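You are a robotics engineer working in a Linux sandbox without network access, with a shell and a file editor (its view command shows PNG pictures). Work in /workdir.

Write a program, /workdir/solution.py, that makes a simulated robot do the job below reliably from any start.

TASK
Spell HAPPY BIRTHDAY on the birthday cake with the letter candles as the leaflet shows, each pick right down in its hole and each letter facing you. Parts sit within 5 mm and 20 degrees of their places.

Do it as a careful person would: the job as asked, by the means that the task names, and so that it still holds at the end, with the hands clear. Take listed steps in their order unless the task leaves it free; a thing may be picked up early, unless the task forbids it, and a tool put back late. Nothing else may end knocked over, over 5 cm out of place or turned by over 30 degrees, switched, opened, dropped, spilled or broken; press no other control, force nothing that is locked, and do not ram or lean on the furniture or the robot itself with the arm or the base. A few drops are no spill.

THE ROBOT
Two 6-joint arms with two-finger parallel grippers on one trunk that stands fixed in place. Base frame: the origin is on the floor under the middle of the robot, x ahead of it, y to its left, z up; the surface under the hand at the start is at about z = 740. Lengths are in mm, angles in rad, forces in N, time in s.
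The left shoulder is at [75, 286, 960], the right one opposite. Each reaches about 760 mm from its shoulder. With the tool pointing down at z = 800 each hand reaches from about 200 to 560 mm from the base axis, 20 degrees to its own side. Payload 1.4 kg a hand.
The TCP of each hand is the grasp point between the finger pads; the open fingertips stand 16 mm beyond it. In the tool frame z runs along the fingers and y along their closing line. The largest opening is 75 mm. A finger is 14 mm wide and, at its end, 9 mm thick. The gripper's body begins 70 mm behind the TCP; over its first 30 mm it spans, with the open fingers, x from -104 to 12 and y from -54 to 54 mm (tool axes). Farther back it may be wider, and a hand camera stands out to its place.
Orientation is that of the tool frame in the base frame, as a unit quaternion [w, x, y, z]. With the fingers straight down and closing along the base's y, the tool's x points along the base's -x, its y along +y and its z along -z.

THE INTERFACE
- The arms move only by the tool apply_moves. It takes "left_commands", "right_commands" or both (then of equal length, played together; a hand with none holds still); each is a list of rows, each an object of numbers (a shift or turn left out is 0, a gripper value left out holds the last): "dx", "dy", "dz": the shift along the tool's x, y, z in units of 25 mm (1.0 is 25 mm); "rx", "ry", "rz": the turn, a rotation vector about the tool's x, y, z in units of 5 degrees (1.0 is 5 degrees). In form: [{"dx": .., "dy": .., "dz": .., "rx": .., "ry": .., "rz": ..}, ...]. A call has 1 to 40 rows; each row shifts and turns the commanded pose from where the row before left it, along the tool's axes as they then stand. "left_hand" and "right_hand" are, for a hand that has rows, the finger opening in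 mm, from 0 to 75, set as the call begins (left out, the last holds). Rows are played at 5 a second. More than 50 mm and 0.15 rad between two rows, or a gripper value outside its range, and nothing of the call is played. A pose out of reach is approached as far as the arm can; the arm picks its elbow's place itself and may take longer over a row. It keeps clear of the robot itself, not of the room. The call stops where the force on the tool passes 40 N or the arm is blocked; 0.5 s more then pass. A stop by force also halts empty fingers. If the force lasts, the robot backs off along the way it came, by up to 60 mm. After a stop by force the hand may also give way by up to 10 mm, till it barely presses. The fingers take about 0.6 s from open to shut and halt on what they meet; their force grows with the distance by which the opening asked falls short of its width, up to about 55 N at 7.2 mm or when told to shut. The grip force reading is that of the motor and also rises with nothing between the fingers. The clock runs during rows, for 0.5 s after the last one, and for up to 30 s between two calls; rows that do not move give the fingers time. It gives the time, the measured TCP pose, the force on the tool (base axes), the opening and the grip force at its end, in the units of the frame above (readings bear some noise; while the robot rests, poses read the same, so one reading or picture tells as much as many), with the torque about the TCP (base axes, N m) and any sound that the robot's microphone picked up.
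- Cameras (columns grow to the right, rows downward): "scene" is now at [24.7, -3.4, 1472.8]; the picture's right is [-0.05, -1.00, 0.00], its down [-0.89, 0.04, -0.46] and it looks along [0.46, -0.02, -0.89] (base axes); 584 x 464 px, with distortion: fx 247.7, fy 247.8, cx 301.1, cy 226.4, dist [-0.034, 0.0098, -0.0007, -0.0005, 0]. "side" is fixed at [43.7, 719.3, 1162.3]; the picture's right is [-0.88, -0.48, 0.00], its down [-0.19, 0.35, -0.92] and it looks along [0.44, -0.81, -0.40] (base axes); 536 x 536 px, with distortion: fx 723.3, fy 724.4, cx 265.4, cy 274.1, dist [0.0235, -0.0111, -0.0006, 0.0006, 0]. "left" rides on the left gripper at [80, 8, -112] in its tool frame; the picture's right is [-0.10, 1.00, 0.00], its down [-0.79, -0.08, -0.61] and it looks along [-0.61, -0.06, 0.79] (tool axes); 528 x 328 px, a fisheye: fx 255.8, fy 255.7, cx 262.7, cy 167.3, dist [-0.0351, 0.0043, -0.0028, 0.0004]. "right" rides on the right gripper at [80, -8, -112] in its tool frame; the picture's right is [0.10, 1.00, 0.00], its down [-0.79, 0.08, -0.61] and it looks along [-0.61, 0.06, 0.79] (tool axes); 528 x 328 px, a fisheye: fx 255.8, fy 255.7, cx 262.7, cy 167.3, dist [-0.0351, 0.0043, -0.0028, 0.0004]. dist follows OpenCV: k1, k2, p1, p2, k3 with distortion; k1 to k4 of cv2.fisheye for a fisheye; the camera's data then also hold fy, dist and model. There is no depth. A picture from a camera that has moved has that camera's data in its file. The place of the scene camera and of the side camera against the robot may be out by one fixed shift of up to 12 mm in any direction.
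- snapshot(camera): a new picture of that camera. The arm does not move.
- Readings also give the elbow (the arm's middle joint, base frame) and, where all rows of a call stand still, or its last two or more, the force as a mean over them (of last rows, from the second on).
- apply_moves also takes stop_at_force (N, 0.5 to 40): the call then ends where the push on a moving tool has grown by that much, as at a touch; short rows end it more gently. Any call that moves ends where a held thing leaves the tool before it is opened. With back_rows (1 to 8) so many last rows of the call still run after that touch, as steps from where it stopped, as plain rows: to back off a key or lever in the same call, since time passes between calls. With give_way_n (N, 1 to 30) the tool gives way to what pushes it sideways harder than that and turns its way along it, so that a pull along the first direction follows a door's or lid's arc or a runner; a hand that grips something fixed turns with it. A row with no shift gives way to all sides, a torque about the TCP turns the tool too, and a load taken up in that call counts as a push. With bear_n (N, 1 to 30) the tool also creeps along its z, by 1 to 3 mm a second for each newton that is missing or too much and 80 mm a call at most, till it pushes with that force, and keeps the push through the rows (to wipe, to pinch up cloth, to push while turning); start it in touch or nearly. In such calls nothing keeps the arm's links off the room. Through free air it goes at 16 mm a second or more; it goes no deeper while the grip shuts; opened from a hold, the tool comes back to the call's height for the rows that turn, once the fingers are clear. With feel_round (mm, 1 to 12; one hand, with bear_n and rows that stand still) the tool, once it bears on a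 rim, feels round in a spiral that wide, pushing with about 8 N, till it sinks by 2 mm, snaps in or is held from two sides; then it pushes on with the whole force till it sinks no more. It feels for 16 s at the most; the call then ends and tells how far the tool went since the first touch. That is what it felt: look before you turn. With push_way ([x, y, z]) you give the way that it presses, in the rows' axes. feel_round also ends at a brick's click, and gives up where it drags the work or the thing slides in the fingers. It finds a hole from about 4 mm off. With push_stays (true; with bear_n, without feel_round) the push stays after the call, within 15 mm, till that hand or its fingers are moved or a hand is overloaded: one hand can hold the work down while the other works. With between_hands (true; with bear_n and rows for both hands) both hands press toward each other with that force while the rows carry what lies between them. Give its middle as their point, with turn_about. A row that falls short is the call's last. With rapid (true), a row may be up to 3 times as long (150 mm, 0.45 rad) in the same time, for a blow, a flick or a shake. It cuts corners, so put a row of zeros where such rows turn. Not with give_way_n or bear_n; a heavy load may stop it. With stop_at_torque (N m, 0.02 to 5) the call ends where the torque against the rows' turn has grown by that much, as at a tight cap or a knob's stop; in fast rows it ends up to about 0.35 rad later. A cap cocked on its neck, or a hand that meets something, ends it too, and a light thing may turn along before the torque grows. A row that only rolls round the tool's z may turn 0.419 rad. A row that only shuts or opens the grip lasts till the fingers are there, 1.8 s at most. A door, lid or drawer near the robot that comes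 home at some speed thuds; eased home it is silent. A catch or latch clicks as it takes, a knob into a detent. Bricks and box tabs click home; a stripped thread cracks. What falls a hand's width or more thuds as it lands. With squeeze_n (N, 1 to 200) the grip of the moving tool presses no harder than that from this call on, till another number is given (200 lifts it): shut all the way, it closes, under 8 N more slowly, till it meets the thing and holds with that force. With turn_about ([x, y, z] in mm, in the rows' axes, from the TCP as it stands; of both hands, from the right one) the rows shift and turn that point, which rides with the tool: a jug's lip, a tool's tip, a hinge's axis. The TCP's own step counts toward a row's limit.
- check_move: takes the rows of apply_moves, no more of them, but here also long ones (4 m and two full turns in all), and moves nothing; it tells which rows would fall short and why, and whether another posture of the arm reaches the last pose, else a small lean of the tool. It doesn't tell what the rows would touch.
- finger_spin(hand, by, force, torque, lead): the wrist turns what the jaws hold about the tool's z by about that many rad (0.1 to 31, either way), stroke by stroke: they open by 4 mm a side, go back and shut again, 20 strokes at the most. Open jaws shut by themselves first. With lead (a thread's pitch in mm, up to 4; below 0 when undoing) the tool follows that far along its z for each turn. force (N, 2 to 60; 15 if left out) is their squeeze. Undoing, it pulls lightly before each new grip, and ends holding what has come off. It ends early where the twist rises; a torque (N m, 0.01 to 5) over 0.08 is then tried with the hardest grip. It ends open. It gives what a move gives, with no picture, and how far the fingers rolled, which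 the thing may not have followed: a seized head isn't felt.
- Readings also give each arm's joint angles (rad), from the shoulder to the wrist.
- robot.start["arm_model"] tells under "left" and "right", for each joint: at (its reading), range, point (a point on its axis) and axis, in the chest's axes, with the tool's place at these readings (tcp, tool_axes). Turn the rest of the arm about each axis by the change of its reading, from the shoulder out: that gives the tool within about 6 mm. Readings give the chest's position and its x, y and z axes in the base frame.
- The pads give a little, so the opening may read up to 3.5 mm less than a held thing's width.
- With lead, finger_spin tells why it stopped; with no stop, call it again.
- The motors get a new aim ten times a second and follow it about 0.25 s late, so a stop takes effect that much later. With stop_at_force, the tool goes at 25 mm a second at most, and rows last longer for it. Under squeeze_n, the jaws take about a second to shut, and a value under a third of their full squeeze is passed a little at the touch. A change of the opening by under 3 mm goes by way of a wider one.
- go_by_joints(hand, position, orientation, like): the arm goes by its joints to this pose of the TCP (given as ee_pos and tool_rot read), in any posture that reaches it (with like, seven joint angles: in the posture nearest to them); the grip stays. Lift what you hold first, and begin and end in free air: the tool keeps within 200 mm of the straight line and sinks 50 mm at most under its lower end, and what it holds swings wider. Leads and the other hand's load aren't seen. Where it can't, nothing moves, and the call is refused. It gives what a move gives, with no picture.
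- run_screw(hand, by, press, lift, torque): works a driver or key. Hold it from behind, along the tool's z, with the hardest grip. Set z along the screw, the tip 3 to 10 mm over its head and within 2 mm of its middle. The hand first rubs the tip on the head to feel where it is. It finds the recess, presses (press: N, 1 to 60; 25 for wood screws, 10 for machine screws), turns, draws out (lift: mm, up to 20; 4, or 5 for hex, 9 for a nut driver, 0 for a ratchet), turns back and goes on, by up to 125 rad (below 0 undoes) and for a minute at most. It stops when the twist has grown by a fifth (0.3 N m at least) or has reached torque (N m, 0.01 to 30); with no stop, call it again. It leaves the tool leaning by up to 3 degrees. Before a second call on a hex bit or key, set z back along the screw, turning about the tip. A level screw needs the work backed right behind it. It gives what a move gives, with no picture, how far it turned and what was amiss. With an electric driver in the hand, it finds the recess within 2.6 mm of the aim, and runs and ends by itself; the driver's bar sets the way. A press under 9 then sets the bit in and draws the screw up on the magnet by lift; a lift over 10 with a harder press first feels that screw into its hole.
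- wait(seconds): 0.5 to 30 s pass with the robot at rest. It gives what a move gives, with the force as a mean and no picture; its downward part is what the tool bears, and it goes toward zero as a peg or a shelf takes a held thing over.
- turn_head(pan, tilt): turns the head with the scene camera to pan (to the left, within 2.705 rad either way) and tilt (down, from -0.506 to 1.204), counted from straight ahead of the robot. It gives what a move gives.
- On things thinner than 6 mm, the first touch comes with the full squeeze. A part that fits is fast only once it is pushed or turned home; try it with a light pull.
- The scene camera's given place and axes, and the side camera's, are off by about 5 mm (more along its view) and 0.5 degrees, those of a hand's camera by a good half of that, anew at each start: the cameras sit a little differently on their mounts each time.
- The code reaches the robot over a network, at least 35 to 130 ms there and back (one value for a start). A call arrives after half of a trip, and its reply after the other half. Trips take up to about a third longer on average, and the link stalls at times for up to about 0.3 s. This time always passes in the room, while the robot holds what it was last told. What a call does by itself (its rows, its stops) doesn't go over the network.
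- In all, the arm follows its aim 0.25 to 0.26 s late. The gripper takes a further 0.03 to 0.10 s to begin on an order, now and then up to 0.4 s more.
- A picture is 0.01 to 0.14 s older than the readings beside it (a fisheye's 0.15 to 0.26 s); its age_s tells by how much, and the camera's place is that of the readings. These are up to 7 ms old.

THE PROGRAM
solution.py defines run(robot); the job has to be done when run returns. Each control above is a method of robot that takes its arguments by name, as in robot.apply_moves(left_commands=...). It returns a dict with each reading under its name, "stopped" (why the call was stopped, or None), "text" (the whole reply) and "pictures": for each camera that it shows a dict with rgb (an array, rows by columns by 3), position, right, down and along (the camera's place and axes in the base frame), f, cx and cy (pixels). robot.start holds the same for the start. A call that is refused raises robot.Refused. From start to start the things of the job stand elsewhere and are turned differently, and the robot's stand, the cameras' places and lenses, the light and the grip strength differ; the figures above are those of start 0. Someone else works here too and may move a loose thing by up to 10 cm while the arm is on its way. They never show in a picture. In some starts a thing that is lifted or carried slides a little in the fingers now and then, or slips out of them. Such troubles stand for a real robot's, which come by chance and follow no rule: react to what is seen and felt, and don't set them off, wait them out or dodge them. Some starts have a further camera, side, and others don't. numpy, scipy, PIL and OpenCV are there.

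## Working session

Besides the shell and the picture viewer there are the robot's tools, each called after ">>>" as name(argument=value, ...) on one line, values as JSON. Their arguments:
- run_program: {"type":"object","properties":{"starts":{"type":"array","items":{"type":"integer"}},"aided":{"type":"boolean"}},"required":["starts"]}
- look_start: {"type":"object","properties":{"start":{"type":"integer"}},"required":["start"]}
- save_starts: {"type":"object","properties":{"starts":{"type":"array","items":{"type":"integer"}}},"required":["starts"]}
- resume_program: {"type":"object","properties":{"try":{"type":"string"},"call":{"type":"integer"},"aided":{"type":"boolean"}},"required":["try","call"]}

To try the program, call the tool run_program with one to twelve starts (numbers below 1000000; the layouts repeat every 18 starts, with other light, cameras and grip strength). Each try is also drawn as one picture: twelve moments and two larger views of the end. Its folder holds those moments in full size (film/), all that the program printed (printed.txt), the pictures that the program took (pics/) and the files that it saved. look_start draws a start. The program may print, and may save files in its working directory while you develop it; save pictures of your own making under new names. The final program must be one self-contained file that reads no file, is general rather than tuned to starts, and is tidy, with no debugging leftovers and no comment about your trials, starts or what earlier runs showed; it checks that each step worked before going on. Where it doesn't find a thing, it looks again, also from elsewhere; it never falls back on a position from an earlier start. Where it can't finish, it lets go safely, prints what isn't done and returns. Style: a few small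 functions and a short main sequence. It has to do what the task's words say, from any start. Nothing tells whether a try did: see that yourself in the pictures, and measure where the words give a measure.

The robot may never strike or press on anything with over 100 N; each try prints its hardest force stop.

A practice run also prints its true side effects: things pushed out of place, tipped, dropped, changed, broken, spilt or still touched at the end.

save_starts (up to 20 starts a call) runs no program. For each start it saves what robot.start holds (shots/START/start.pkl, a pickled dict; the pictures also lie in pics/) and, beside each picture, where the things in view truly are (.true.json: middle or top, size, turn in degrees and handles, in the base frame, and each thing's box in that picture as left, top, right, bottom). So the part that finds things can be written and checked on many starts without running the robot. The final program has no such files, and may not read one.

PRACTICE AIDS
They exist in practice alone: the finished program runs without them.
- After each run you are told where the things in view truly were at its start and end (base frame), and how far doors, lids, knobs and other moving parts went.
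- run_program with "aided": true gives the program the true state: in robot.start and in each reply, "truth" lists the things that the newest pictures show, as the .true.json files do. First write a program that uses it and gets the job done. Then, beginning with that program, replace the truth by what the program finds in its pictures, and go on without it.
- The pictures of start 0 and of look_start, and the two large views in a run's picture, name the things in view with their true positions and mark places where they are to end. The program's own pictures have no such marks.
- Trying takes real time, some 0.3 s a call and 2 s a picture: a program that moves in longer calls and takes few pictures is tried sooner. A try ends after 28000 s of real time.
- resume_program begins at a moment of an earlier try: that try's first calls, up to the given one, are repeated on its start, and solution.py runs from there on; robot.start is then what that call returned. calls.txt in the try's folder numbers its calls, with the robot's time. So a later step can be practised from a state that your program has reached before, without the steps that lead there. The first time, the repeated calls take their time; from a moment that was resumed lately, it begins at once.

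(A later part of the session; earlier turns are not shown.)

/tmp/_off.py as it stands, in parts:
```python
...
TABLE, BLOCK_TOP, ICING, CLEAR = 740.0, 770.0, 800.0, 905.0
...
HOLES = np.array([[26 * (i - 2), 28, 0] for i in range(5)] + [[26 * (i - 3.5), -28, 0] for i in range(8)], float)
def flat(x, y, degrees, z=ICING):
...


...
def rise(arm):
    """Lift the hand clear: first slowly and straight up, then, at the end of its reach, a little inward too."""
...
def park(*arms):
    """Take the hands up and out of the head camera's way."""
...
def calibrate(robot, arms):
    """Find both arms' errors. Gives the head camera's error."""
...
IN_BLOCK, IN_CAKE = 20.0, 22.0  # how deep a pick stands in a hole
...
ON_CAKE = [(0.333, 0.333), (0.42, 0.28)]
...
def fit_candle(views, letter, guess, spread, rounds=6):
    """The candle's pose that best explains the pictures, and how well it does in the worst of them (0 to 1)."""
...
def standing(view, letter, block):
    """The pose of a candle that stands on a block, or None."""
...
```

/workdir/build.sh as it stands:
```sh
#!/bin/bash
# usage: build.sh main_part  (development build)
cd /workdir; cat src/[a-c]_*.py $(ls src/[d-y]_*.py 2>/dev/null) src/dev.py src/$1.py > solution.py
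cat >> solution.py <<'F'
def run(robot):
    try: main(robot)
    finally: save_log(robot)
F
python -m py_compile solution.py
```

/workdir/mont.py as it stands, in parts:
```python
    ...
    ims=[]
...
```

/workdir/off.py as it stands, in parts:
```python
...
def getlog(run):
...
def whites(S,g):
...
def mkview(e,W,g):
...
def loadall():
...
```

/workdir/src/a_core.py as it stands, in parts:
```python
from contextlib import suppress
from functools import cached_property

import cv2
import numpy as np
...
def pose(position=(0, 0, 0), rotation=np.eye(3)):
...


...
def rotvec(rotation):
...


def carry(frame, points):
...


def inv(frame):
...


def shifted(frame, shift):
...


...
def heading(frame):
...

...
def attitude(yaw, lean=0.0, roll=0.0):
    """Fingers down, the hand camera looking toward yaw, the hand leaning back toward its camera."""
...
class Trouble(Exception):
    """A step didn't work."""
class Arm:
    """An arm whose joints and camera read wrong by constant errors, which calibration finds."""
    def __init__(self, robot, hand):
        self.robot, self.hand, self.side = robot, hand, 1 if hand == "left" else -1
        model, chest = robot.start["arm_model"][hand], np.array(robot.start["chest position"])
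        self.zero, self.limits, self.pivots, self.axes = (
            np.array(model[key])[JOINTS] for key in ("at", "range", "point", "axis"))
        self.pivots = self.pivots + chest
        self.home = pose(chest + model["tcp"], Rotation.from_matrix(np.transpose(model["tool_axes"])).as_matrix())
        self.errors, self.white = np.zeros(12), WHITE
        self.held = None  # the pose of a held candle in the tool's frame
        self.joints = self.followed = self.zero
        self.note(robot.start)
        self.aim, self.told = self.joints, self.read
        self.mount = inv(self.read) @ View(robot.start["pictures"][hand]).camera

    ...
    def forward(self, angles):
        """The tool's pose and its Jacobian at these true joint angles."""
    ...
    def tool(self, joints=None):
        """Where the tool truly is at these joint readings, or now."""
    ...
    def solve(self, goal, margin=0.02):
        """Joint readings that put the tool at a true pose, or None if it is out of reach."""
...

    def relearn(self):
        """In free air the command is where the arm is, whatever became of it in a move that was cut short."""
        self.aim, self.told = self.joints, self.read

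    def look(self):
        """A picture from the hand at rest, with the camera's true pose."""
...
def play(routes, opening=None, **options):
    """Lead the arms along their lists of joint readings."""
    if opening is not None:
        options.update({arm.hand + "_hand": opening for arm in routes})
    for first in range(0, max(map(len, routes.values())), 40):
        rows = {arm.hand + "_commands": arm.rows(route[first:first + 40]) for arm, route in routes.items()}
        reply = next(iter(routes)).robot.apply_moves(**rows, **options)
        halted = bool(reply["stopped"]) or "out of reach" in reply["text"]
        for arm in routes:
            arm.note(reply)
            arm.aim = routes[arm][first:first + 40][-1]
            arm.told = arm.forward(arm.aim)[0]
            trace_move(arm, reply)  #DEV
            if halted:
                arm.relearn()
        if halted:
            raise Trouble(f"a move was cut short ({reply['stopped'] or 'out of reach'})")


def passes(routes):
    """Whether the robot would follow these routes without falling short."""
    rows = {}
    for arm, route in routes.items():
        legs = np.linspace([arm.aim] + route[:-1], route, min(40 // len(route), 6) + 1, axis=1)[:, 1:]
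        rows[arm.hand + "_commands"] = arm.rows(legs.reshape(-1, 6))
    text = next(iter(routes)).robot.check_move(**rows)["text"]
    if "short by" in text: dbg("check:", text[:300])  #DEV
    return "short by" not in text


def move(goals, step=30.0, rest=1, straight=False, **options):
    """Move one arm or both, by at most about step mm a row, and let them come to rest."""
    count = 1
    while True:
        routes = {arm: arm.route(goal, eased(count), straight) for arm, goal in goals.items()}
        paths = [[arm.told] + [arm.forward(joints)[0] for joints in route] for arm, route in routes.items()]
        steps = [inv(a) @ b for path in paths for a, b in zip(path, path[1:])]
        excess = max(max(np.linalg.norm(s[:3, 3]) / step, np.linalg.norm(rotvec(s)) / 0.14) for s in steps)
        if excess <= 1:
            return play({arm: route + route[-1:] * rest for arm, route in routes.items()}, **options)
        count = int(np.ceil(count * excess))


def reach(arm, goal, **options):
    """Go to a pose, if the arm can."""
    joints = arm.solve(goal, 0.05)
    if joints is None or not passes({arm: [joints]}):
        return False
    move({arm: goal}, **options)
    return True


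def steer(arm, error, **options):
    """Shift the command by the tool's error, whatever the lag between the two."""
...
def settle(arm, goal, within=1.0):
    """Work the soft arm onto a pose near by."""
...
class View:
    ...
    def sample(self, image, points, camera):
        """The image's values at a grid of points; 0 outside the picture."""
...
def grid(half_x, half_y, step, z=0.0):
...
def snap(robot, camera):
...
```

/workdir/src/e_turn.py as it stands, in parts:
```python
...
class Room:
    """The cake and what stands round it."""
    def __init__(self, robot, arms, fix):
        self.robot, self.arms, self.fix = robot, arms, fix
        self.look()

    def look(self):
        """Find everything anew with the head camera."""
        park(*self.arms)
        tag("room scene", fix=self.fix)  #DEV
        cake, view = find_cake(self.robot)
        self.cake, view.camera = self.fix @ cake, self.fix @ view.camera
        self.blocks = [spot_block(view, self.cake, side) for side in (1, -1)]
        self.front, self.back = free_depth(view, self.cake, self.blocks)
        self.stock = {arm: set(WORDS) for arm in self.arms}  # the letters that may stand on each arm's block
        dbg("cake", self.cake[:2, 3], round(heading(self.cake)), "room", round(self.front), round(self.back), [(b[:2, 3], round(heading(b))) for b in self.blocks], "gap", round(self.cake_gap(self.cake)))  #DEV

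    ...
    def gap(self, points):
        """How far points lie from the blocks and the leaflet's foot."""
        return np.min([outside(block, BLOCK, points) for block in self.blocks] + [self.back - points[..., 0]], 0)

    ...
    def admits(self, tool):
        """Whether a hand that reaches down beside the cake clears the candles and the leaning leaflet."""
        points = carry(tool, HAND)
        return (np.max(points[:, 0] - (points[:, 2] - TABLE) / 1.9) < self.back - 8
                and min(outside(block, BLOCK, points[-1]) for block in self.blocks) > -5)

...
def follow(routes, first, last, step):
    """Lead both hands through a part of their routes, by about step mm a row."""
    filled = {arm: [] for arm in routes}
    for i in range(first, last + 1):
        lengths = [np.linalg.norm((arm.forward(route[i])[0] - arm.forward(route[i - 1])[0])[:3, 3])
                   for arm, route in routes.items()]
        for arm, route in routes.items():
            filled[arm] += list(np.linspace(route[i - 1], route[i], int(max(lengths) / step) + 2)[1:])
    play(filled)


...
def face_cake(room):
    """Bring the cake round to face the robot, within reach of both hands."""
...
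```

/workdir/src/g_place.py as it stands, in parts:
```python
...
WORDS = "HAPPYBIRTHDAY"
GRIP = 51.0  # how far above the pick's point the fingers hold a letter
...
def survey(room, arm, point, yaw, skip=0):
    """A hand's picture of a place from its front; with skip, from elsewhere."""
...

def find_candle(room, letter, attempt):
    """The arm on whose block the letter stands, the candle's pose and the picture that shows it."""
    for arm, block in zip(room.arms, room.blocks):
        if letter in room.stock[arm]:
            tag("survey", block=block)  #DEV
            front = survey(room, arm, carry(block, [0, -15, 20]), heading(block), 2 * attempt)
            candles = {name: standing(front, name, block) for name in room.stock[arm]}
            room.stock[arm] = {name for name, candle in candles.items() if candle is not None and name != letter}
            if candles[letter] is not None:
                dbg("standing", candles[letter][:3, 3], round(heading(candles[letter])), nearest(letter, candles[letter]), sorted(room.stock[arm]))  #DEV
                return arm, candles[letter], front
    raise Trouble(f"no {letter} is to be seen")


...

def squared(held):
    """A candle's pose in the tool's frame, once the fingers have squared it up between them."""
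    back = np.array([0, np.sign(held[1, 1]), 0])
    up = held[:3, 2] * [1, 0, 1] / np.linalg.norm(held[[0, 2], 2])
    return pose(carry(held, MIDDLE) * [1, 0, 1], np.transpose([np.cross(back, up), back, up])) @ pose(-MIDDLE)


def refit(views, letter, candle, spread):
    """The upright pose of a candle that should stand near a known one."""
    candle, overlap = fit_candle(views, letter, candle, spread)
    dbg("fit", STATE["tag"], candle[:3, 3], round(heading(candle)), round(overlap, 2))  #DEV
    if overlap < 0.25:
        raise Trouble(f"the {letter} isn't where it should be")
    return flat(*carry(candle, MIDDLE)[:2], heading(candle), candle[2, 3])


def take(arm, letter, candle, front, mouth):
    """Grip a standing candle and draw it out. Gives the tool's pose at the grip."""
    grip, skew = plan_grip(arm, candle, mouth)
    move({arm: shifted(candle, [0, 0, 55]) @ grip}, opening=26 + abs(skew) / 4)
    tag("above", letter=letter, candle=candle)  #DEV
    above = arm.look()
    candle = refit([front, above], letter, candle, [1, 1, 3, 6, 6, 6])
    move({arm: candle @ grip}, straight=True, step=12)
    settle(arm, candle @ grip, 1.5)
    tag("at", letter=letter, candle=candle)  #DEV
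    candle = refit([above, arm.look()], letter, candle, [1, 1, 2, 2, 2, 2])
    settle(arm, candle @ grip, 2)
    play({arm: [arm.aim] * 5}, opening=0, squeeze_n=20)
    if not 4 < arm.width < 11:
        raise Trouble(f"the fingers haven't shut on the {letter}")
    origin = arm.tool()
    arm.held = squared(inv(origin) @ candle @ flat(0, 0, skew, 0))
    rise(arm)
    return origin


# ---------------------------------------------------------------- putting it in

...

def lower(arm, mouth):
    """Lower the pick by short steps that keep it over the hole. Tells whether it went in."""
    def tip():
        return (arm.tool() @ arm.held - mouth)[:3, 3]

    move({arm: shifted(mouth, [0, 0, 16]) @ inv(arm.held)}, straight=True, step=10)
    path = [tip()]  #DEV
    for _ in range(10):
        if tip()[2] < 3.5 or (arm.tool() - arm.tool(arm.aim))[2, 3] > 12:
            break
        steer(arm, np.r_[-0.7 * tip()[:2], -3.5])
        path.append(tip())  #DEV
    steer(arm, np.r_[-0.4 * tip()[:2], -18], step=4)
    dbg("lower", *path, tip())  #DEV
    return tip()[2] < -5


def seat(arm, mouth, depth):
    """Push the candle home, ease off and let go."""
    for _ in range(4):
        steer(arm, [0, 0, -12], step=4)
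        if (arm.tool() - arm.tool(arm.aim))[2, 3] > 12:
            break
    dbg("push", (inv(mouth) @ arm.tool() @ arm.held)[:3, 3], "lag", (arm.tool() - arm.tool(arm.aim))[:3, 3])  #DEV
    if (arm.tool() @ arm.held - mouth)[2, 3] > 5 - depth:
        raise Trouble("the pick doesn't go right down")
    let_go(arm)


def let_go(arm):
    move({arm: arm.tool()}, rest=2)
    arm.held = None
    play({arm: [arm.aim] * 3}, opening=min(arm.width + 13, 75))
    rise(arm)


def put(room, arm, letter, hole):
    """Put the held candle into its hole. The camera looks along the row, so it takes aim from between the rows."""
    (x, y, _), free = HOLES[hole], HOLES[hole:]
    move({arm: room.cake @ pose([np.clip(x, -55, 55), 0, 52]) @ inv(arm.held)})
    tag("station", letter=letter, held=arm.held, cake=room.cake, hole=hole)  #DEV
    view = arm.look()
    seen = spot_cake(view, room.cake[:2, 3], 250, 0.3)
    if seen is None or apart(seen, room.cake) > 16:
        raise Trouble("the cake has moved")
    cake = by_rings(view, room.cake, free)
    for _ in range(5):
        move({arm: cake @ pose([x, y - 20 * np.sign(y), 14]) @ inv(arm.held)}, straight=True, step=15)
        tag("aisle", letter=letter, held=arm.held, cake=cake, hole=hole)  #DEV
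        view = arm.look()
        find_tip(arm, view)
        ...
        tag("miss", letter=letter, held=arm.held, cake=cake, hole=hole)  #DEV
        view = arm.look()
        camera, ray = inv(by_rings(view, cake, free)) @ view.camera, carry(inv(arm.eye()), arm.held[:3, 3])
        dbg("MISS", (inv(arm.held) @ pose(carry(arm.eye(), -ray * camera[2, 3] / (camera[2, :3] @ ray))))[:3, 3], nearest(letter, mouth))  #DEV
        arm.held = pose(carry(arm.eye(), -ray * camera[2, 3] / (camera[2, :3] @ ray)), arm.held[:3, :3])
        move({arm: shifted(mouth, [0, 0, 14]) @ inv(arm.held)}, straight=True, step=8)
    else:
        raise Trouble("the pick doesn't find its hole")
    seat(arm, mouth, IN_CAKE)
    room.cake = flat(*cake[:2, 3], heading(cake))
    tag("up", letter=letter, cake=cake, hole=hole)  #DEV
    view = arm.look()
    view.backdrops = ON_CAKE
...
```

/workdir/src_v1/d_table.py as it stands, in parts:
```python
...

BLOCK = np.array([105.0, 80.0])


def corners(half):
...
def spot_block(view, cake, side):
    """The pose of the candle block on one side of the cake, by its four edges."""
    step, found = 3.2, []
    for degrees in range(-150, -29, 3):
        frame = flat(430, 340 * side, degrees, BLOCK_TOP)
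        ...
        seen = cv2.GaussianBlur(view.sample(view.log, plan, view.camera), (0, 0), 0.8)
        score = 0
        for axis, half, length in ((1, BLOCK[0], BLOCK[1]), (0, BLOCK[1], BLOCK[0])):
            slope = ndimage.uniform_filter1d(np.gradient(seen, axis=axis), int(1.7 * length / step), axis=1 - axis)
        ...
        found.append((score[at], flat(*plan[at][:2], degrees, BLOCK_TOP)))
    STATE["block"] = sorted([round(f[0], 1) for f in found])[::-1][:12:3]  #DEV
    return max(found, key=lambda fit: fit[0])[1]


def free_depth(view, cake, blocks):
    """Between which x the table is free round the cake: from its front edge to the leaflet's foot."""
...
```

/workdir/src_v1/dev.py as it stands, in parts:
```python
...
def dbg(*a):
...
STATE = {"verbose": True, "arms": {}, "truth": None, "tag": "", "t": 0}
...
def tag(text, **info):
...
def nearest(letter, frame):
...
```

```bash
cd /workdir && cp -r src src_v2 && python - <<'E'
import re
def sub(f,a,b):
    s=open('src/'+f).read(); assert s.count(a)==1,(f,a,s.count(a)); open('src/'+f,'w').write(s.replace(a,b))
sub('a_core.py','''        reply = next(iter(routes)).robot.apply_moves(**rows, **options)
        halted = bool(reply["stopped"]) or "out of reach" in reply["text"]
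''','''        reply = next(iter(routes)).robot.apply_moves(**rows, **options)
        halted = bool(reply["stopped"]) or "short by" in reply["text"]
''')
sub('a_core.py','''    if "short by" in text: dbg("check:", text[:300])  #DEV
''','''    if "short by" in text: STATE["checks"] = STATE.get("checks", 0) + 1  #DEV
''')
sub('a_core.py','''def move(goals, step=30.0''','''def strides(arm, route, step):
    """The longest leg of a route, counted in rows of at most step mm."""
    path = [arm.forward(joints)[0] for joints in route]
    legs = [inv(first) @ last for first, last in zip(path, path[1:])]
    return max(max(np.linalg.norm(leg[:3, 3]) / step, np.linalg.norm(rotvec(leg)) / 0.13) for leg in legs)


def move(goals, step=30.0''')
sub('a_core.py','''        paths = [[arm.told] + [arm.forward(joints)[0] for joints in route] for arm, route in routes.items()]
        steps = [inv(a) @ b for path in paths for a, b in zip(path, path[1:])]
        excess = max(max(np.linalg.norm(s[:3, 3]) / step, np.linalg.norm(rotvec(s)) / 0.14) for s in steps)
''','''        excess = max(strides(arm, [arm.aim] + route, step) for arm, route in routes.items())
''')
sub('a_core.py','''def reach(arm, goal, **options):
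    """Go to a pose, if the arm can."""
    joints = arm.solve(goal, 0.05)
    if joints is None or not passes({arm: [joints]}):
        return False
    move({arm: goal}, **options)
    return True
''','''def reach(arm, goal, *beyond, **options):
    """Go to a pose, if need be by a detour round the shoulder, provided that the arm can go on to those beyond."""
    for stops in ([goal], [pose([350, 300 * arm.side, 960], attitude(-45 * arm.side, 10)), goal]):
        route = [arm.solve(stop, 0.05) for stop in (*stops, *beyond)]
        if all(joints is not None for joints in route) and passes({arm: route}):
            for stop in stops:
                move({arm: stop}, **options)
            return True
    return False
''')
sub('e_turn.py','''        lengths = [np.linalg.norm((arm.forward(route[i])[0] - arm.forward(route[i - 1])[0])[:3, 3])
                   for arm, route in routes.items()]
        for arm, route in routes.items():
            filled[arm] += list(np.linspace(route[i - 1], route[i], int(max(lengths) / step) + 2)[1:])
''','''        count = max(strides(arm, route[i - 1:i + 1], step) for arm, route in routes.items())
        for arm, route in routes.items():
            filled[arm] += list(np.linspace(route[i - 1], route[i], int(1.1 * count) + 2)[1:])
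''')
sub('d_table.py','''    """The pose of the candle block on one side of the cake, by its four edges."""
    step, found = 3.2, []
''','''    """The pose of the candle block on one side of the cake, by its colour against the table's and its four edges."""
    shades = view.log @ np.float32([[1 / 3, 1, -1], [1 / 3, -1, 0], [1 / 3, 0, 1]])
    table = np.median(view.sample(shades, grid(100, 450, 10, TABLE) + cake[:3, 3] * [1, 1, 0], view.camera), (0, 1))
    wood = np.exp(-np.sum(((shades - table - BLOCK_SHADES[side]) / [0.35, 0.05, 0.14]) ** 2, 2))
    step, found = 3.2, []
''')
sub('d_table.py','''        score = 0
''','''        score = 25 * cv2.blur(view.sample(wood, plan, view.camera), np.int32(2 * BLOCK / step))
''')
sub('d_table.py','''BLOCK = np.array([105.0, 80.0])
''','''BLOCK = np.array([105.0, 80.0])
BLOCK_SHADES = {1: (0.17, -0.06, 0.11), -1: (-0.5, 0.075, 0.03)}  # lightness, redness and blueness beyond the table's
''')
sub('d_table.py','''    STATE["block"] = sorted([round(f[0], 1) for f in found])[::-1][:12:3]  #DEV
''','')
s=open('src/g_place.py').read()
a=s.index('def find_candle'); b=s.index('def squared')
s=s[:a]+'''def take_stock(room, arm, attempt):
    """The candles that stand on an arm's block, by letter, and the picture that shows them."""
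    block = room.blocks[arm]
    tag("survey", block=block)  #DEV
    front = survey(room, arm, carry(block, [0, -15, 20]), heading(block), 2 * attempt)
    candles = {letter: standing(front, letter, block) for letter in room.stock[arm]}
    room.stock[arm] = {letter for letter, candle in candles.items() if candle is not None}
    return {letter: candles[letter] for letter in room.stock[arm]}, front


def approach(arm, candle, mouth):
    """Bring the open hand over a candle, in the easiest grip that also serves at the hole's mouth.
    Gives the tool's pose at the grip, in the candle's frame, and its skew, by which the candle spins as the grip shuts."""
    options = []
    for skew, lean in product((0, 15, -15, 30, -30, 45, -45), (20, 28, 12, 4)):
        hold = pose([0, 0, GRIP], attitude(90 - 90 * arm.side, lean))
        grip = flat(0, 0, skew, 0) @ hold
        stops = ([shifted(candle, way) @ grip for way in ([0, 0, 55], [-7, 0, -4], [0, 0, 80])]
                 + [shifted(mouth, [0, 0, z]) @ hold for z in (55, -40)])
        route = [arm.solve(stop, 0.08) for stop in stops]
        if all(joints is not None for joints in route):
            stretch = max(0, *(1 - joints[2] for joints in route))
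            options.append((abs(skew) / 15 + abs(lean - 20) / 8 + 12 * stretch, skew, grip, stops))
    for _, skew, grip, stops in sorted(options, key=lambda option: option[0]):
        if reach(arm, *stops, opening=26 + abs(skew) / 4):
            dbg("grip", skew, round(np.degrees(np.arccos(-grip[2, 2]))), "checks", STATE.pop("checks", 0))  #DEV
            return grip, skew
    raise Trouble(f"the {arm.hand} hand can't reach the candle")


'''+s[b:]
s=s.replace('    if overlap < 0.25:','    if overlap < 0.17:')
a=s.index('def take('); b=s.index('# ---------------------------------------------------------------- putting')
s=s[:a]+'''def grasp(arm, letter, candle, front, mouth):
    """Grip a standing candle."""
    dbg("standing", candle[:3, 3], round(heading(candle)), nearest(letter, candle))  #DEV
    grip, skew = approach(arm, candle, mouth)
    tag("above", letter=letter, candle=candle)  #DEV
    above = arm.look()
    candle = refit([front, above], letter, candle, [1, 1, 3, 6, 6, 6])
    move({arm: candle @ grip}, straight=True, step=12)
    settle(arm, candle @ grip, 1.5)
    tag("at", letter=letter, candle=candle)  #DEV
    candle = refit([above, arm.look()], letter, candle, [1, 1, 2, 2, 2, 2])
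    settle(arm, candle @ grip, 2)
    play({arm: [arm.aim] * 5}, opening=0, squeeze_n=20)
    if not 4 < arm.width < 11:
        dbg("width", arm.width)  #DEV
        let_go(arm)
        raise Trouble(f"the fingers haven't shut on the {letter}")
    arm.held = squared(inv(arm.tool()) @ candle @ flat(0, 0, skew, 0))
    arm.origin = arm.tool() @ arm.held @ pose([0, 0, IN_BLOCK])


def let_go(arm):
    """Ease off, open the fingers and lift the hand."""
    move({arm: arm.tool()}, rest=2)
    arm.held = None
    play({arm: [arm.aim] * 3}, opening=min(arm.width + 13, 75))
    rise(arm)


def fetch(room, hole, attempt):
    """Draw the letter for a hole out of its block. Gives the arm that holds it."""
    letter = WORDS[hole]
    for arm in room.arms:
        if letter in room.stock[arm]:
            candles, front = take_stock(room, arm, attempt)
            if letter in candles:
                grasp(arm, letter, candles[letter], front, room.cake @ pose(HOLES[hole]))
                room.stock[arm].remove(letter)
                rise(arm)
                return arm
    raise Trouble(f"no {letter} is to be seen")


def tow_block(room, arm, attempt):
    """Draw a block by its middlemost candle to where the hand gets at all of them, by 42 mm at the most."""
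    block = room.blocks[arm]
    nearest_x = carry(block, [[-60, -50, 0], [60, -50, 0]])[:, 0].min()
    farthest = np.linalg.norm((carry(block, [[-52, 20, 0], [52, 20, 0]]) - arm.pivots[0])[:, :2], axis=1).max()
    need = max(245 - nearest_x, 0) - max(farthest - 505, 0)
    way = np.clip(room.towed[arm] + need, -42, 42) - room.towed[arm]
    dbg("tow?", arm.hand, round(nearest_x), round(farthest), round(way))  #DEV
    if abs(way) < 15:
        return
    candles, front = take_stock(room, arm, attempt)
    offsets = {letter: (candle - block)[:2, 3] for letter, candle in candles.items()}
    if offsets:
        letter = min(offsets, key=lambda name: abs(offsets[name][1]) - 0.5 * np.sign(way) * offsets[name][0])
        grasp(arm, letter, candles[letter], front, shifted(candles[letter], [way, 0, 40]))
        goal, room.towed[arm] = shifted(arm.tool(), [way, 0, 0]), room.towed[arm] + way
        for _ in range(3):
            steer(arm, 0.9 * (goal - arm.tool())[:3, 3], step=4)
            dbg("tow", letter, (goal - arm.tool())[:3, 3], "lag", (arm.tool() - arm.tool(arm.aim))[:3, 3], arm.force)  #DEV
        let_go(arm)
        room.look()


'''+s[b:]
a=s.index('def lower('); b=s.index('def put(')
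s=s[:a]+'''def lower(arm, mouth):
    """Lower the pick by short steps that keep it over the hole, and push it home. Tells whether it went in."""
    def tip():
        return (arm.tool() @ arm.held - mouth)[:3, 3]

    def blocked():
        return (arm.tool() - arm.tool(arm.aim))[2, 3] > 12

    move({arm: shifted(mouth, [0, 0, 16]) @ inv(arm.held)}, straight=True, step=10)
    path = [tip()]  #DEV
    for _ in range(10):
        if tip()[2] < 3.5 or blocked():
            break
        steer(arm, np.r_[-0.7 * tip()[:2], -3.5])
        path.append(tip())  #DEV
    steer(arm, np.r_[-0.4 * tip()[:2], -18], step=4)
    for _ in range(4):
        path.append(tip())  #DEV
        if blocked():
            break
        steer(arm, [0, 0, -12], step=4)
    dbg("lower", *path[-4:], "push", (inv(mouth) @ arm.tool() @ arm.held)[:3, 3], "lag", (arm.tool() - arm.tool(arm.aim))[:3, 3])  #DEV
    return tip()[2] < -16


def put_back(arm):
    """Return a held candle to its block."""
    with suppress(Trouble):
        rise(arm)
        move({arm: shifted(arm.origin, [0, 0, 60]) @ inv(arm.held)})
        for aside in (0, 2, -2, 4, -4):
            if lower(arm, arm.origin @ pose([aside, 0, 0])):
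                break
    let_go(arm)


'''+s[b:]
s=s.replace('''    seat(arm, mouth, IN_CAKE)
''','''    let_go(arm)
''')
s+='''

# ---------------------------------------------------------------- the job

def arrange(room, attempt):
    """Bring the blocks and the cake to where the hands can work on them."""
    for arm in room.arms:
        tow_block(room, arm, attempt)
    face_cake(room)


def set_candle(room, hole):
    """Get one letter into its hole; after a trouble, look anew and try again."""
    dbg("=====", hole, WORDS[hole], STATE["t"])  #DEV
    for attempt in range(5):
        try:
            if attempt:
                room.look()
            holders = [arm for arm in room.arms if arm.holds()]
            if not holders and (attempt or not hole):
                arrange(room, attempt)
            return put(room, holders[0] if holders else fetch(room, hole, attempt), hole)
        except (Trouble, room.robot.Refused) as trouble:
            reason = trouble
            report(room, hole, trouble)  #DEV
    raise Trouble(reason)


def proofread(room):
    """The holes in which no hand camera sees the right letter stand."""
    missing = set(range(len(WORDS)))
    for arm in room.arms:
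        tag("final", cake=room.cake)  #DEV
        view = survey(room, arm, carry(room.cake, [0, 0, 20]), heading(room.cake), 1)
        view.backdrops = ON_CAKE
        fits = {hole: fit_candle([view], WORDS[hole], room.cake @ pose(HOLES[hole] - [0, 0, IN_CAKE]), [1, 1, 3, 2, 2, 2])[1]
                for hole in missing}
        dbg("proof", np.round(np.array(list(fits.values())) * 100))  #DEV
        missing = {hole for hole in missing if fits[hole] < 0.4}
        if not missing:
            break
    return missing


def run(robot):
    arms = [Arm(robot, hand) for hand in ("left", "right")]
    missing = set(range(len(WORDS)))
    try:
        park(*arms)
        tag("calib")  #DEV
        room = Room(robot, arms, calibrate(robot, arms))
        for hole in range(len(WORDS)):
            set_candle(room, hole)
            missing.remove(hole)
        missing = proofread(room)
    except (Trouble, robot.Refused) as trouble:
        print(f"Stopped: {trouble}.")
    with suppress(Trouble, robot.Refused):
        for arm in arms:
            if arm.holds():
                put_back(arm)
        park(*arms)
    if missing:
        print("Not done:", ", ".join(f"{WORDS[hole]} in hole {hole + 1}" for hole in sorted(missing)))
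    else:
        print("The cake reads HAPPY BIRTHDAY.")
'''
s=s.replace('def put(room, arm, letter, hole):','def put(room, arm, hole):').replace("(x, y, _), free = HOLES[hole], HOLES[hole:]","letter, (x, y, _), free = WORDS[hole], HOLES[hole], HOLES[hole:]")
open('src/g_place.py','w').write(s)
sub('a_core.py','from functools import cached_property\n','from functools import cached_property\nfrom itertools import product\n')
sub('a_core.py','''        self.held = None  # the pose of a held candle in the tool's frame
''','''        self.held = self.origin = None  # a held candle's pose in the tool's frame, and the mouth that it came from
''')
sub('a_core.py','''    def relearn(self):''','''    def holds(self):
        return self.held is not None and self.width > 4

    def relearn(self):''')
sub('e_turn.py','''        self.robot, self.arms, self.fix = robot, arms, fix
''','''        self.robot, self.arms, self.fix = robot, arms, fix
        self.towed = dict.fromkeys(arms, 0.0)
''')
sub('e_turn.py','''        self.blocks = [spot_block(view, self.cake, side) for side in (1, -1)]
        self.front, self.back = free_depth(view, self.cake, self.blocks)''','''        self.blocks = {arm: spot_block(view, self.cake, arm.side) for arm in self.arms}
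        self.front, self.back = free_depth(view, self.cake, self.blocks.values())''')
s=open('src/e_turn.py').read().replace('for block in self.blocks]','for block in self.blocks.values()]').replace('for block in self.blocks)','for block in self.blocks.values())').replace('for b in self.blocks]','for b in self.blocks.values()]'); open('src/e_turn.py','w').write(s)
E
cat >> src/dev.py <<'E'
def report(room, hole, trouble):
    print(hole, WORDS[hole], str(trouble)[:90]); dbg('TROUBLE', trouble, [(a.tool()[:3, 3], a.width) for a in room.arms]); tag('trouble', letter=WORDS[hole], hole=hole)
    for a in room.arms:
        if abs(a.tool()[1, 3]) < 470 or a.tool()[2, 3] < 950: a.look()
    dbg([(x['name'][:6], x['centre'], x['yaw'], x['tilt']) for x in STATE['truth'] or [] if x['tilt'] > 7 or 'letter' not in x['name']])
E
cat > src/exp9.py <<'E'
job = run
def main(robot):
    STATE['verbose']=False
    job(robot); tag('scene'); snap(robot,'scene')
E
./build.sh exp9; grep -n "self.blocks" src/e_turn.py | cut -c1-170
```

```text
25:        self.blocks = {arm: spot_block(view, self.cake, arm.side) for arm in self.arms}
26:        self.front, self.back = free_depth(view, self.cake, self.blocks.values())
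28:        dbg("cake", self.cake[:2, 3], round(heading(self.cake)), "room", round(self.front), round(self.back), [(b[:2, 3], round(heading(b))) for b in self.blocks.value
39:        return np.min([outside(block, BLOCK, points) for block in self.blocks.values()] + [self.back - points[..., 0]], 0)
49:                and min(outside(block, BLOCK, points[-1]) for block in self.blocks.values()) > -5)
```

```bash
cd /workdir && python - <<'E'
def sub(f,a,b):
    s=open('src/'+f).read(); assert s.count(a)==1,(f,a,s.count(a)); open('src/'+f,'w').write(s.replace(a,b))
sub('g_place.py','''        for _ in range(3):
            steer(arm, 0.9 * (goal - arm.tool())[:3, 3], step=4)
            dbg("tow", letter, (goal - arm.tool())[:3, 3], "lag", (arm.tool() - arm.tool(arm.aim))[:3, 3], arm.force)  #DEV
''','''        with suppress(Trouble):
            for _ in range(3):
                steer(arm, 0.9 * (goal - arm.tool())[:3, 3], step=4)
                dbg("tow", letter, (goal - arm.tool())[:3, 3], "lag", (arm.tool() - arm.tool(arm.aim))[:3, 3], arm.force)  #DEV
''')
s=open('src/g_place.py').read()
a=s.index('def set_candle'); b=s.index('def run(')
s=s[:a]+'''def proofread(room, holes):
    """Those of these holes in which neither hand's camera sees the right letter stand."""
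    for arm in room.arms:
        if holes:
            tag("final", cake=room.cake)  #DEV
            view = survey(room, arm, carry(room.cake, [0, 0, 20]), heading(room.cake), 1)
            holes = [hole for hole in holes if seated(view, room.cake, hole) < 0.4]
    return holes


def set_candle(room, hole):
    """Get one letter into its hole; after a trouble, look anew and try again."""
    dbg("=====", hole, WORDS[hole], STATE["t"])  #DEV
    for attempt in range(5):
        try:
            if attempt:
                room.look()
            arm = next((arm for arm in room.arms if arm.holds()), None)
            if arm is None:
                if attempt and not proofread(room, [hole]):
                    return
                if attempt or not hole:
                    arrange(room, attempt)
                arm = fetch(room, hole, attempt)
            return put(room, arm, hole)
        except (Trouble, room.robot.Refused) as trouble:
            reason = trouble
            report(room, hole, trouble)  #DEV
    raise Trouble(reason)


'''+s[b:]
s=s.replace('''    missing = set(range(len(WORDS)))
    try:''','''    missing = list(range(len(WORDS)))
    try:''').replace('missing = proofread(room)','missing = proofread(room, range(len(WORDS)))').replace('in sorted(missing))','in missing)')
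a=s.index('    view = arm.look()\n    view.backdrops = ON_CAKE'); b=s.index('\n\n# ---------------------------------------------------------------- the job')
s=s[:a]+'''    if seated(arm.look(), cake, hole) < 0.25:
        raise Trouble(f"the {letter} doesn't stand in its hole")
    dbg("placed", nearest(letter, mouth))  #DEV
'''+s[b:]
s=s.replace('''def put(room''','''def seated(view, cake, hole):
    """How well a picture shows the right letter standing in a hole, from 0 to 1."""
    view.backdrops = ON_CAKE
    overlap = fit_candle([view], WORDS[hole], cake @ pose(HOLES[hole] - [0, 0, IN_CAKE]), [1, 1, 3, 1, 1, 1.5])[1]
    dbg("seated", hole, round(overlap, 2))  #DEV
    return overlap


def put(room''')
open('src/g_place.py','w').write(s)
E
./build.sh exp9; cat > an23.py <<'E'
from off import *
import numpy as np
g=loadall(); globals().update({k:v for k,v in g.items() if k[0]!='_'})
for run in sys.argv[1:]:
    st,S,L=getlog(run); W=whites(S,g)
    for e in S:
        if e['tag']=='final':
            v=mkview(e,W,g); c=e['info']['cake']
            print(run,e['cam'][0],*[round(100*seated(v,c,h)) for h in range(13)],'| off by one:',*[round(100*seated(v,c@pose([26,0,0]),h)) for h in range(13)])
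    print('   up',*[round(100*seated(mkview(e,W,g),e['info']['cake'],e['info']['hole'])) for e in S if e['tag']=='up'],'| empty',*[round(100*seated(mkview(e,W,g),e['info']['cake'],e['info']['hole'])) for e in S if e['tag']=='station'])
E
python an23.py 012_start20 012_start25 012_start27 012_start28 012_start29 012_start24
```

```text
012_start20 l 45 49 51 60 48 76 80 86 65 64 38 79 70 | off by one: 0 0 60 0 0 0 0 0 4 0 4 0 0
012_start20 r 35 49 50 61 57 75 76 87 67 65 55 80 74 | off by one: 0 0 61 0 0 0 0 0 3 0 4 0 0
   up 53 72 78 66 70 60 82 80 74 50 35 78 74 | empty 0 0 0 1 15 0 0 0 0 0 0 9 0 0
012_start25 l 56 51 48 67 63 76 84 89 63 56 20 81 76 | off by one: 0 0 67 0 0 0 0 0 6 0 4 0 0
012_start25 r 52 57 52 64 74 79 80 90 67 74 55 82 79 | off by one: 0 0 64 0 0 0 0 0 2 0 4 0 0
   up 50 74 82 66 76 57 82 79 77 59 45 85 70 | empty 0 0 0 0 0 0 0 0 3 0 10 0 0
012_start27 l 57 57 49 65 68 80 84 89 62 56 38 81 75 | off by one: 0 0 65 0 0 0 0 0 6 0 4 0 0
012_start27 r 22 58 52 65 72 70 80 89 68 62 55 79 80 | off by one: 0 0 65 0 0 0 0 0 3 0 5 0 0
   up 58 77 83 66 78 63 83 84 69 54 39 81 73 | empty 1 0 0 20 0 0 0 0 0 0 10 0 0
012_start28 l 66 49 48 68 56 74 84 84 66 62 54 83 73 | off by one: 0 0 68 0 0 0 0 0 7 0 4 0 0
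012_start28 r 43 48 47 66 69 70 82 89 68 70 49 83 77 | off by one: 0 0 66 0 0 0 0 0 3 0 3 0 0
   up 60 80 85 65 73 69 82 82 74 47 27 79 73 | empty 2 0 0 28 0 0 0 0 4 0 9 0 0
012_start29 l 55 47 49 66 57 78 83 86 68 74 46 79 73 | off by one: 0 0 66 0 0 0 0 0 3 0 3 0 0
012_start29 r 43 51 52 67 75 70 81 87 65 69 58 78 78 | off by one: 0 0 67 0 0 0 0 0 3 0 3 0 0
   up 61 75 80 63 72 70 84 81 75 55 26 79 71 | empty 1 0 0 18 0 0 0 0 1 0 10 0 0
012_start24 l 0 0 0 0 0 72 85 0 68 0 0 0 0 | off by one: 0 0 0 0 0 0 0 0 0 0 0 0 0
012_start24 r 0 0 0 0 0 80 86 0 68 0 1 0 0 | off by one: 0 0 0 0 0 0 0 0 1 0 1 0 0
   up 50 83 73 | empty 0 0 4
```

```bash
cd /workdir && python - <<'E'
def sub(f,a,b):
    s=open('src/'+f).read(); assert s.count(a)==1,(f,a,s.count(a)); open('src/'+f,'w').write(s.replace(a,b))
sub('g_place.py','"""How well a picture shows the right letter standing in a hole, from 0 to 1."""','"""Whether a picture shows the right letter standing in a hole."""')
sub('g_place.py','''round(overlap, 2))  #DEV
    return overlap
''','''round(overlap, 2))  #DEV
    return overlap > 0.25
''')
sub('g_place.py','if seated(view, room.cake, hole) < 0.4]','if not seated(view, room.cake, hole)]')
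sub('g_place.py','if seated(arm.look(), cake, hole) < 0.25:','if not seated(arm.look(), cake, hole):')
E
./build.sh exp9
```

```text
(no output)
```

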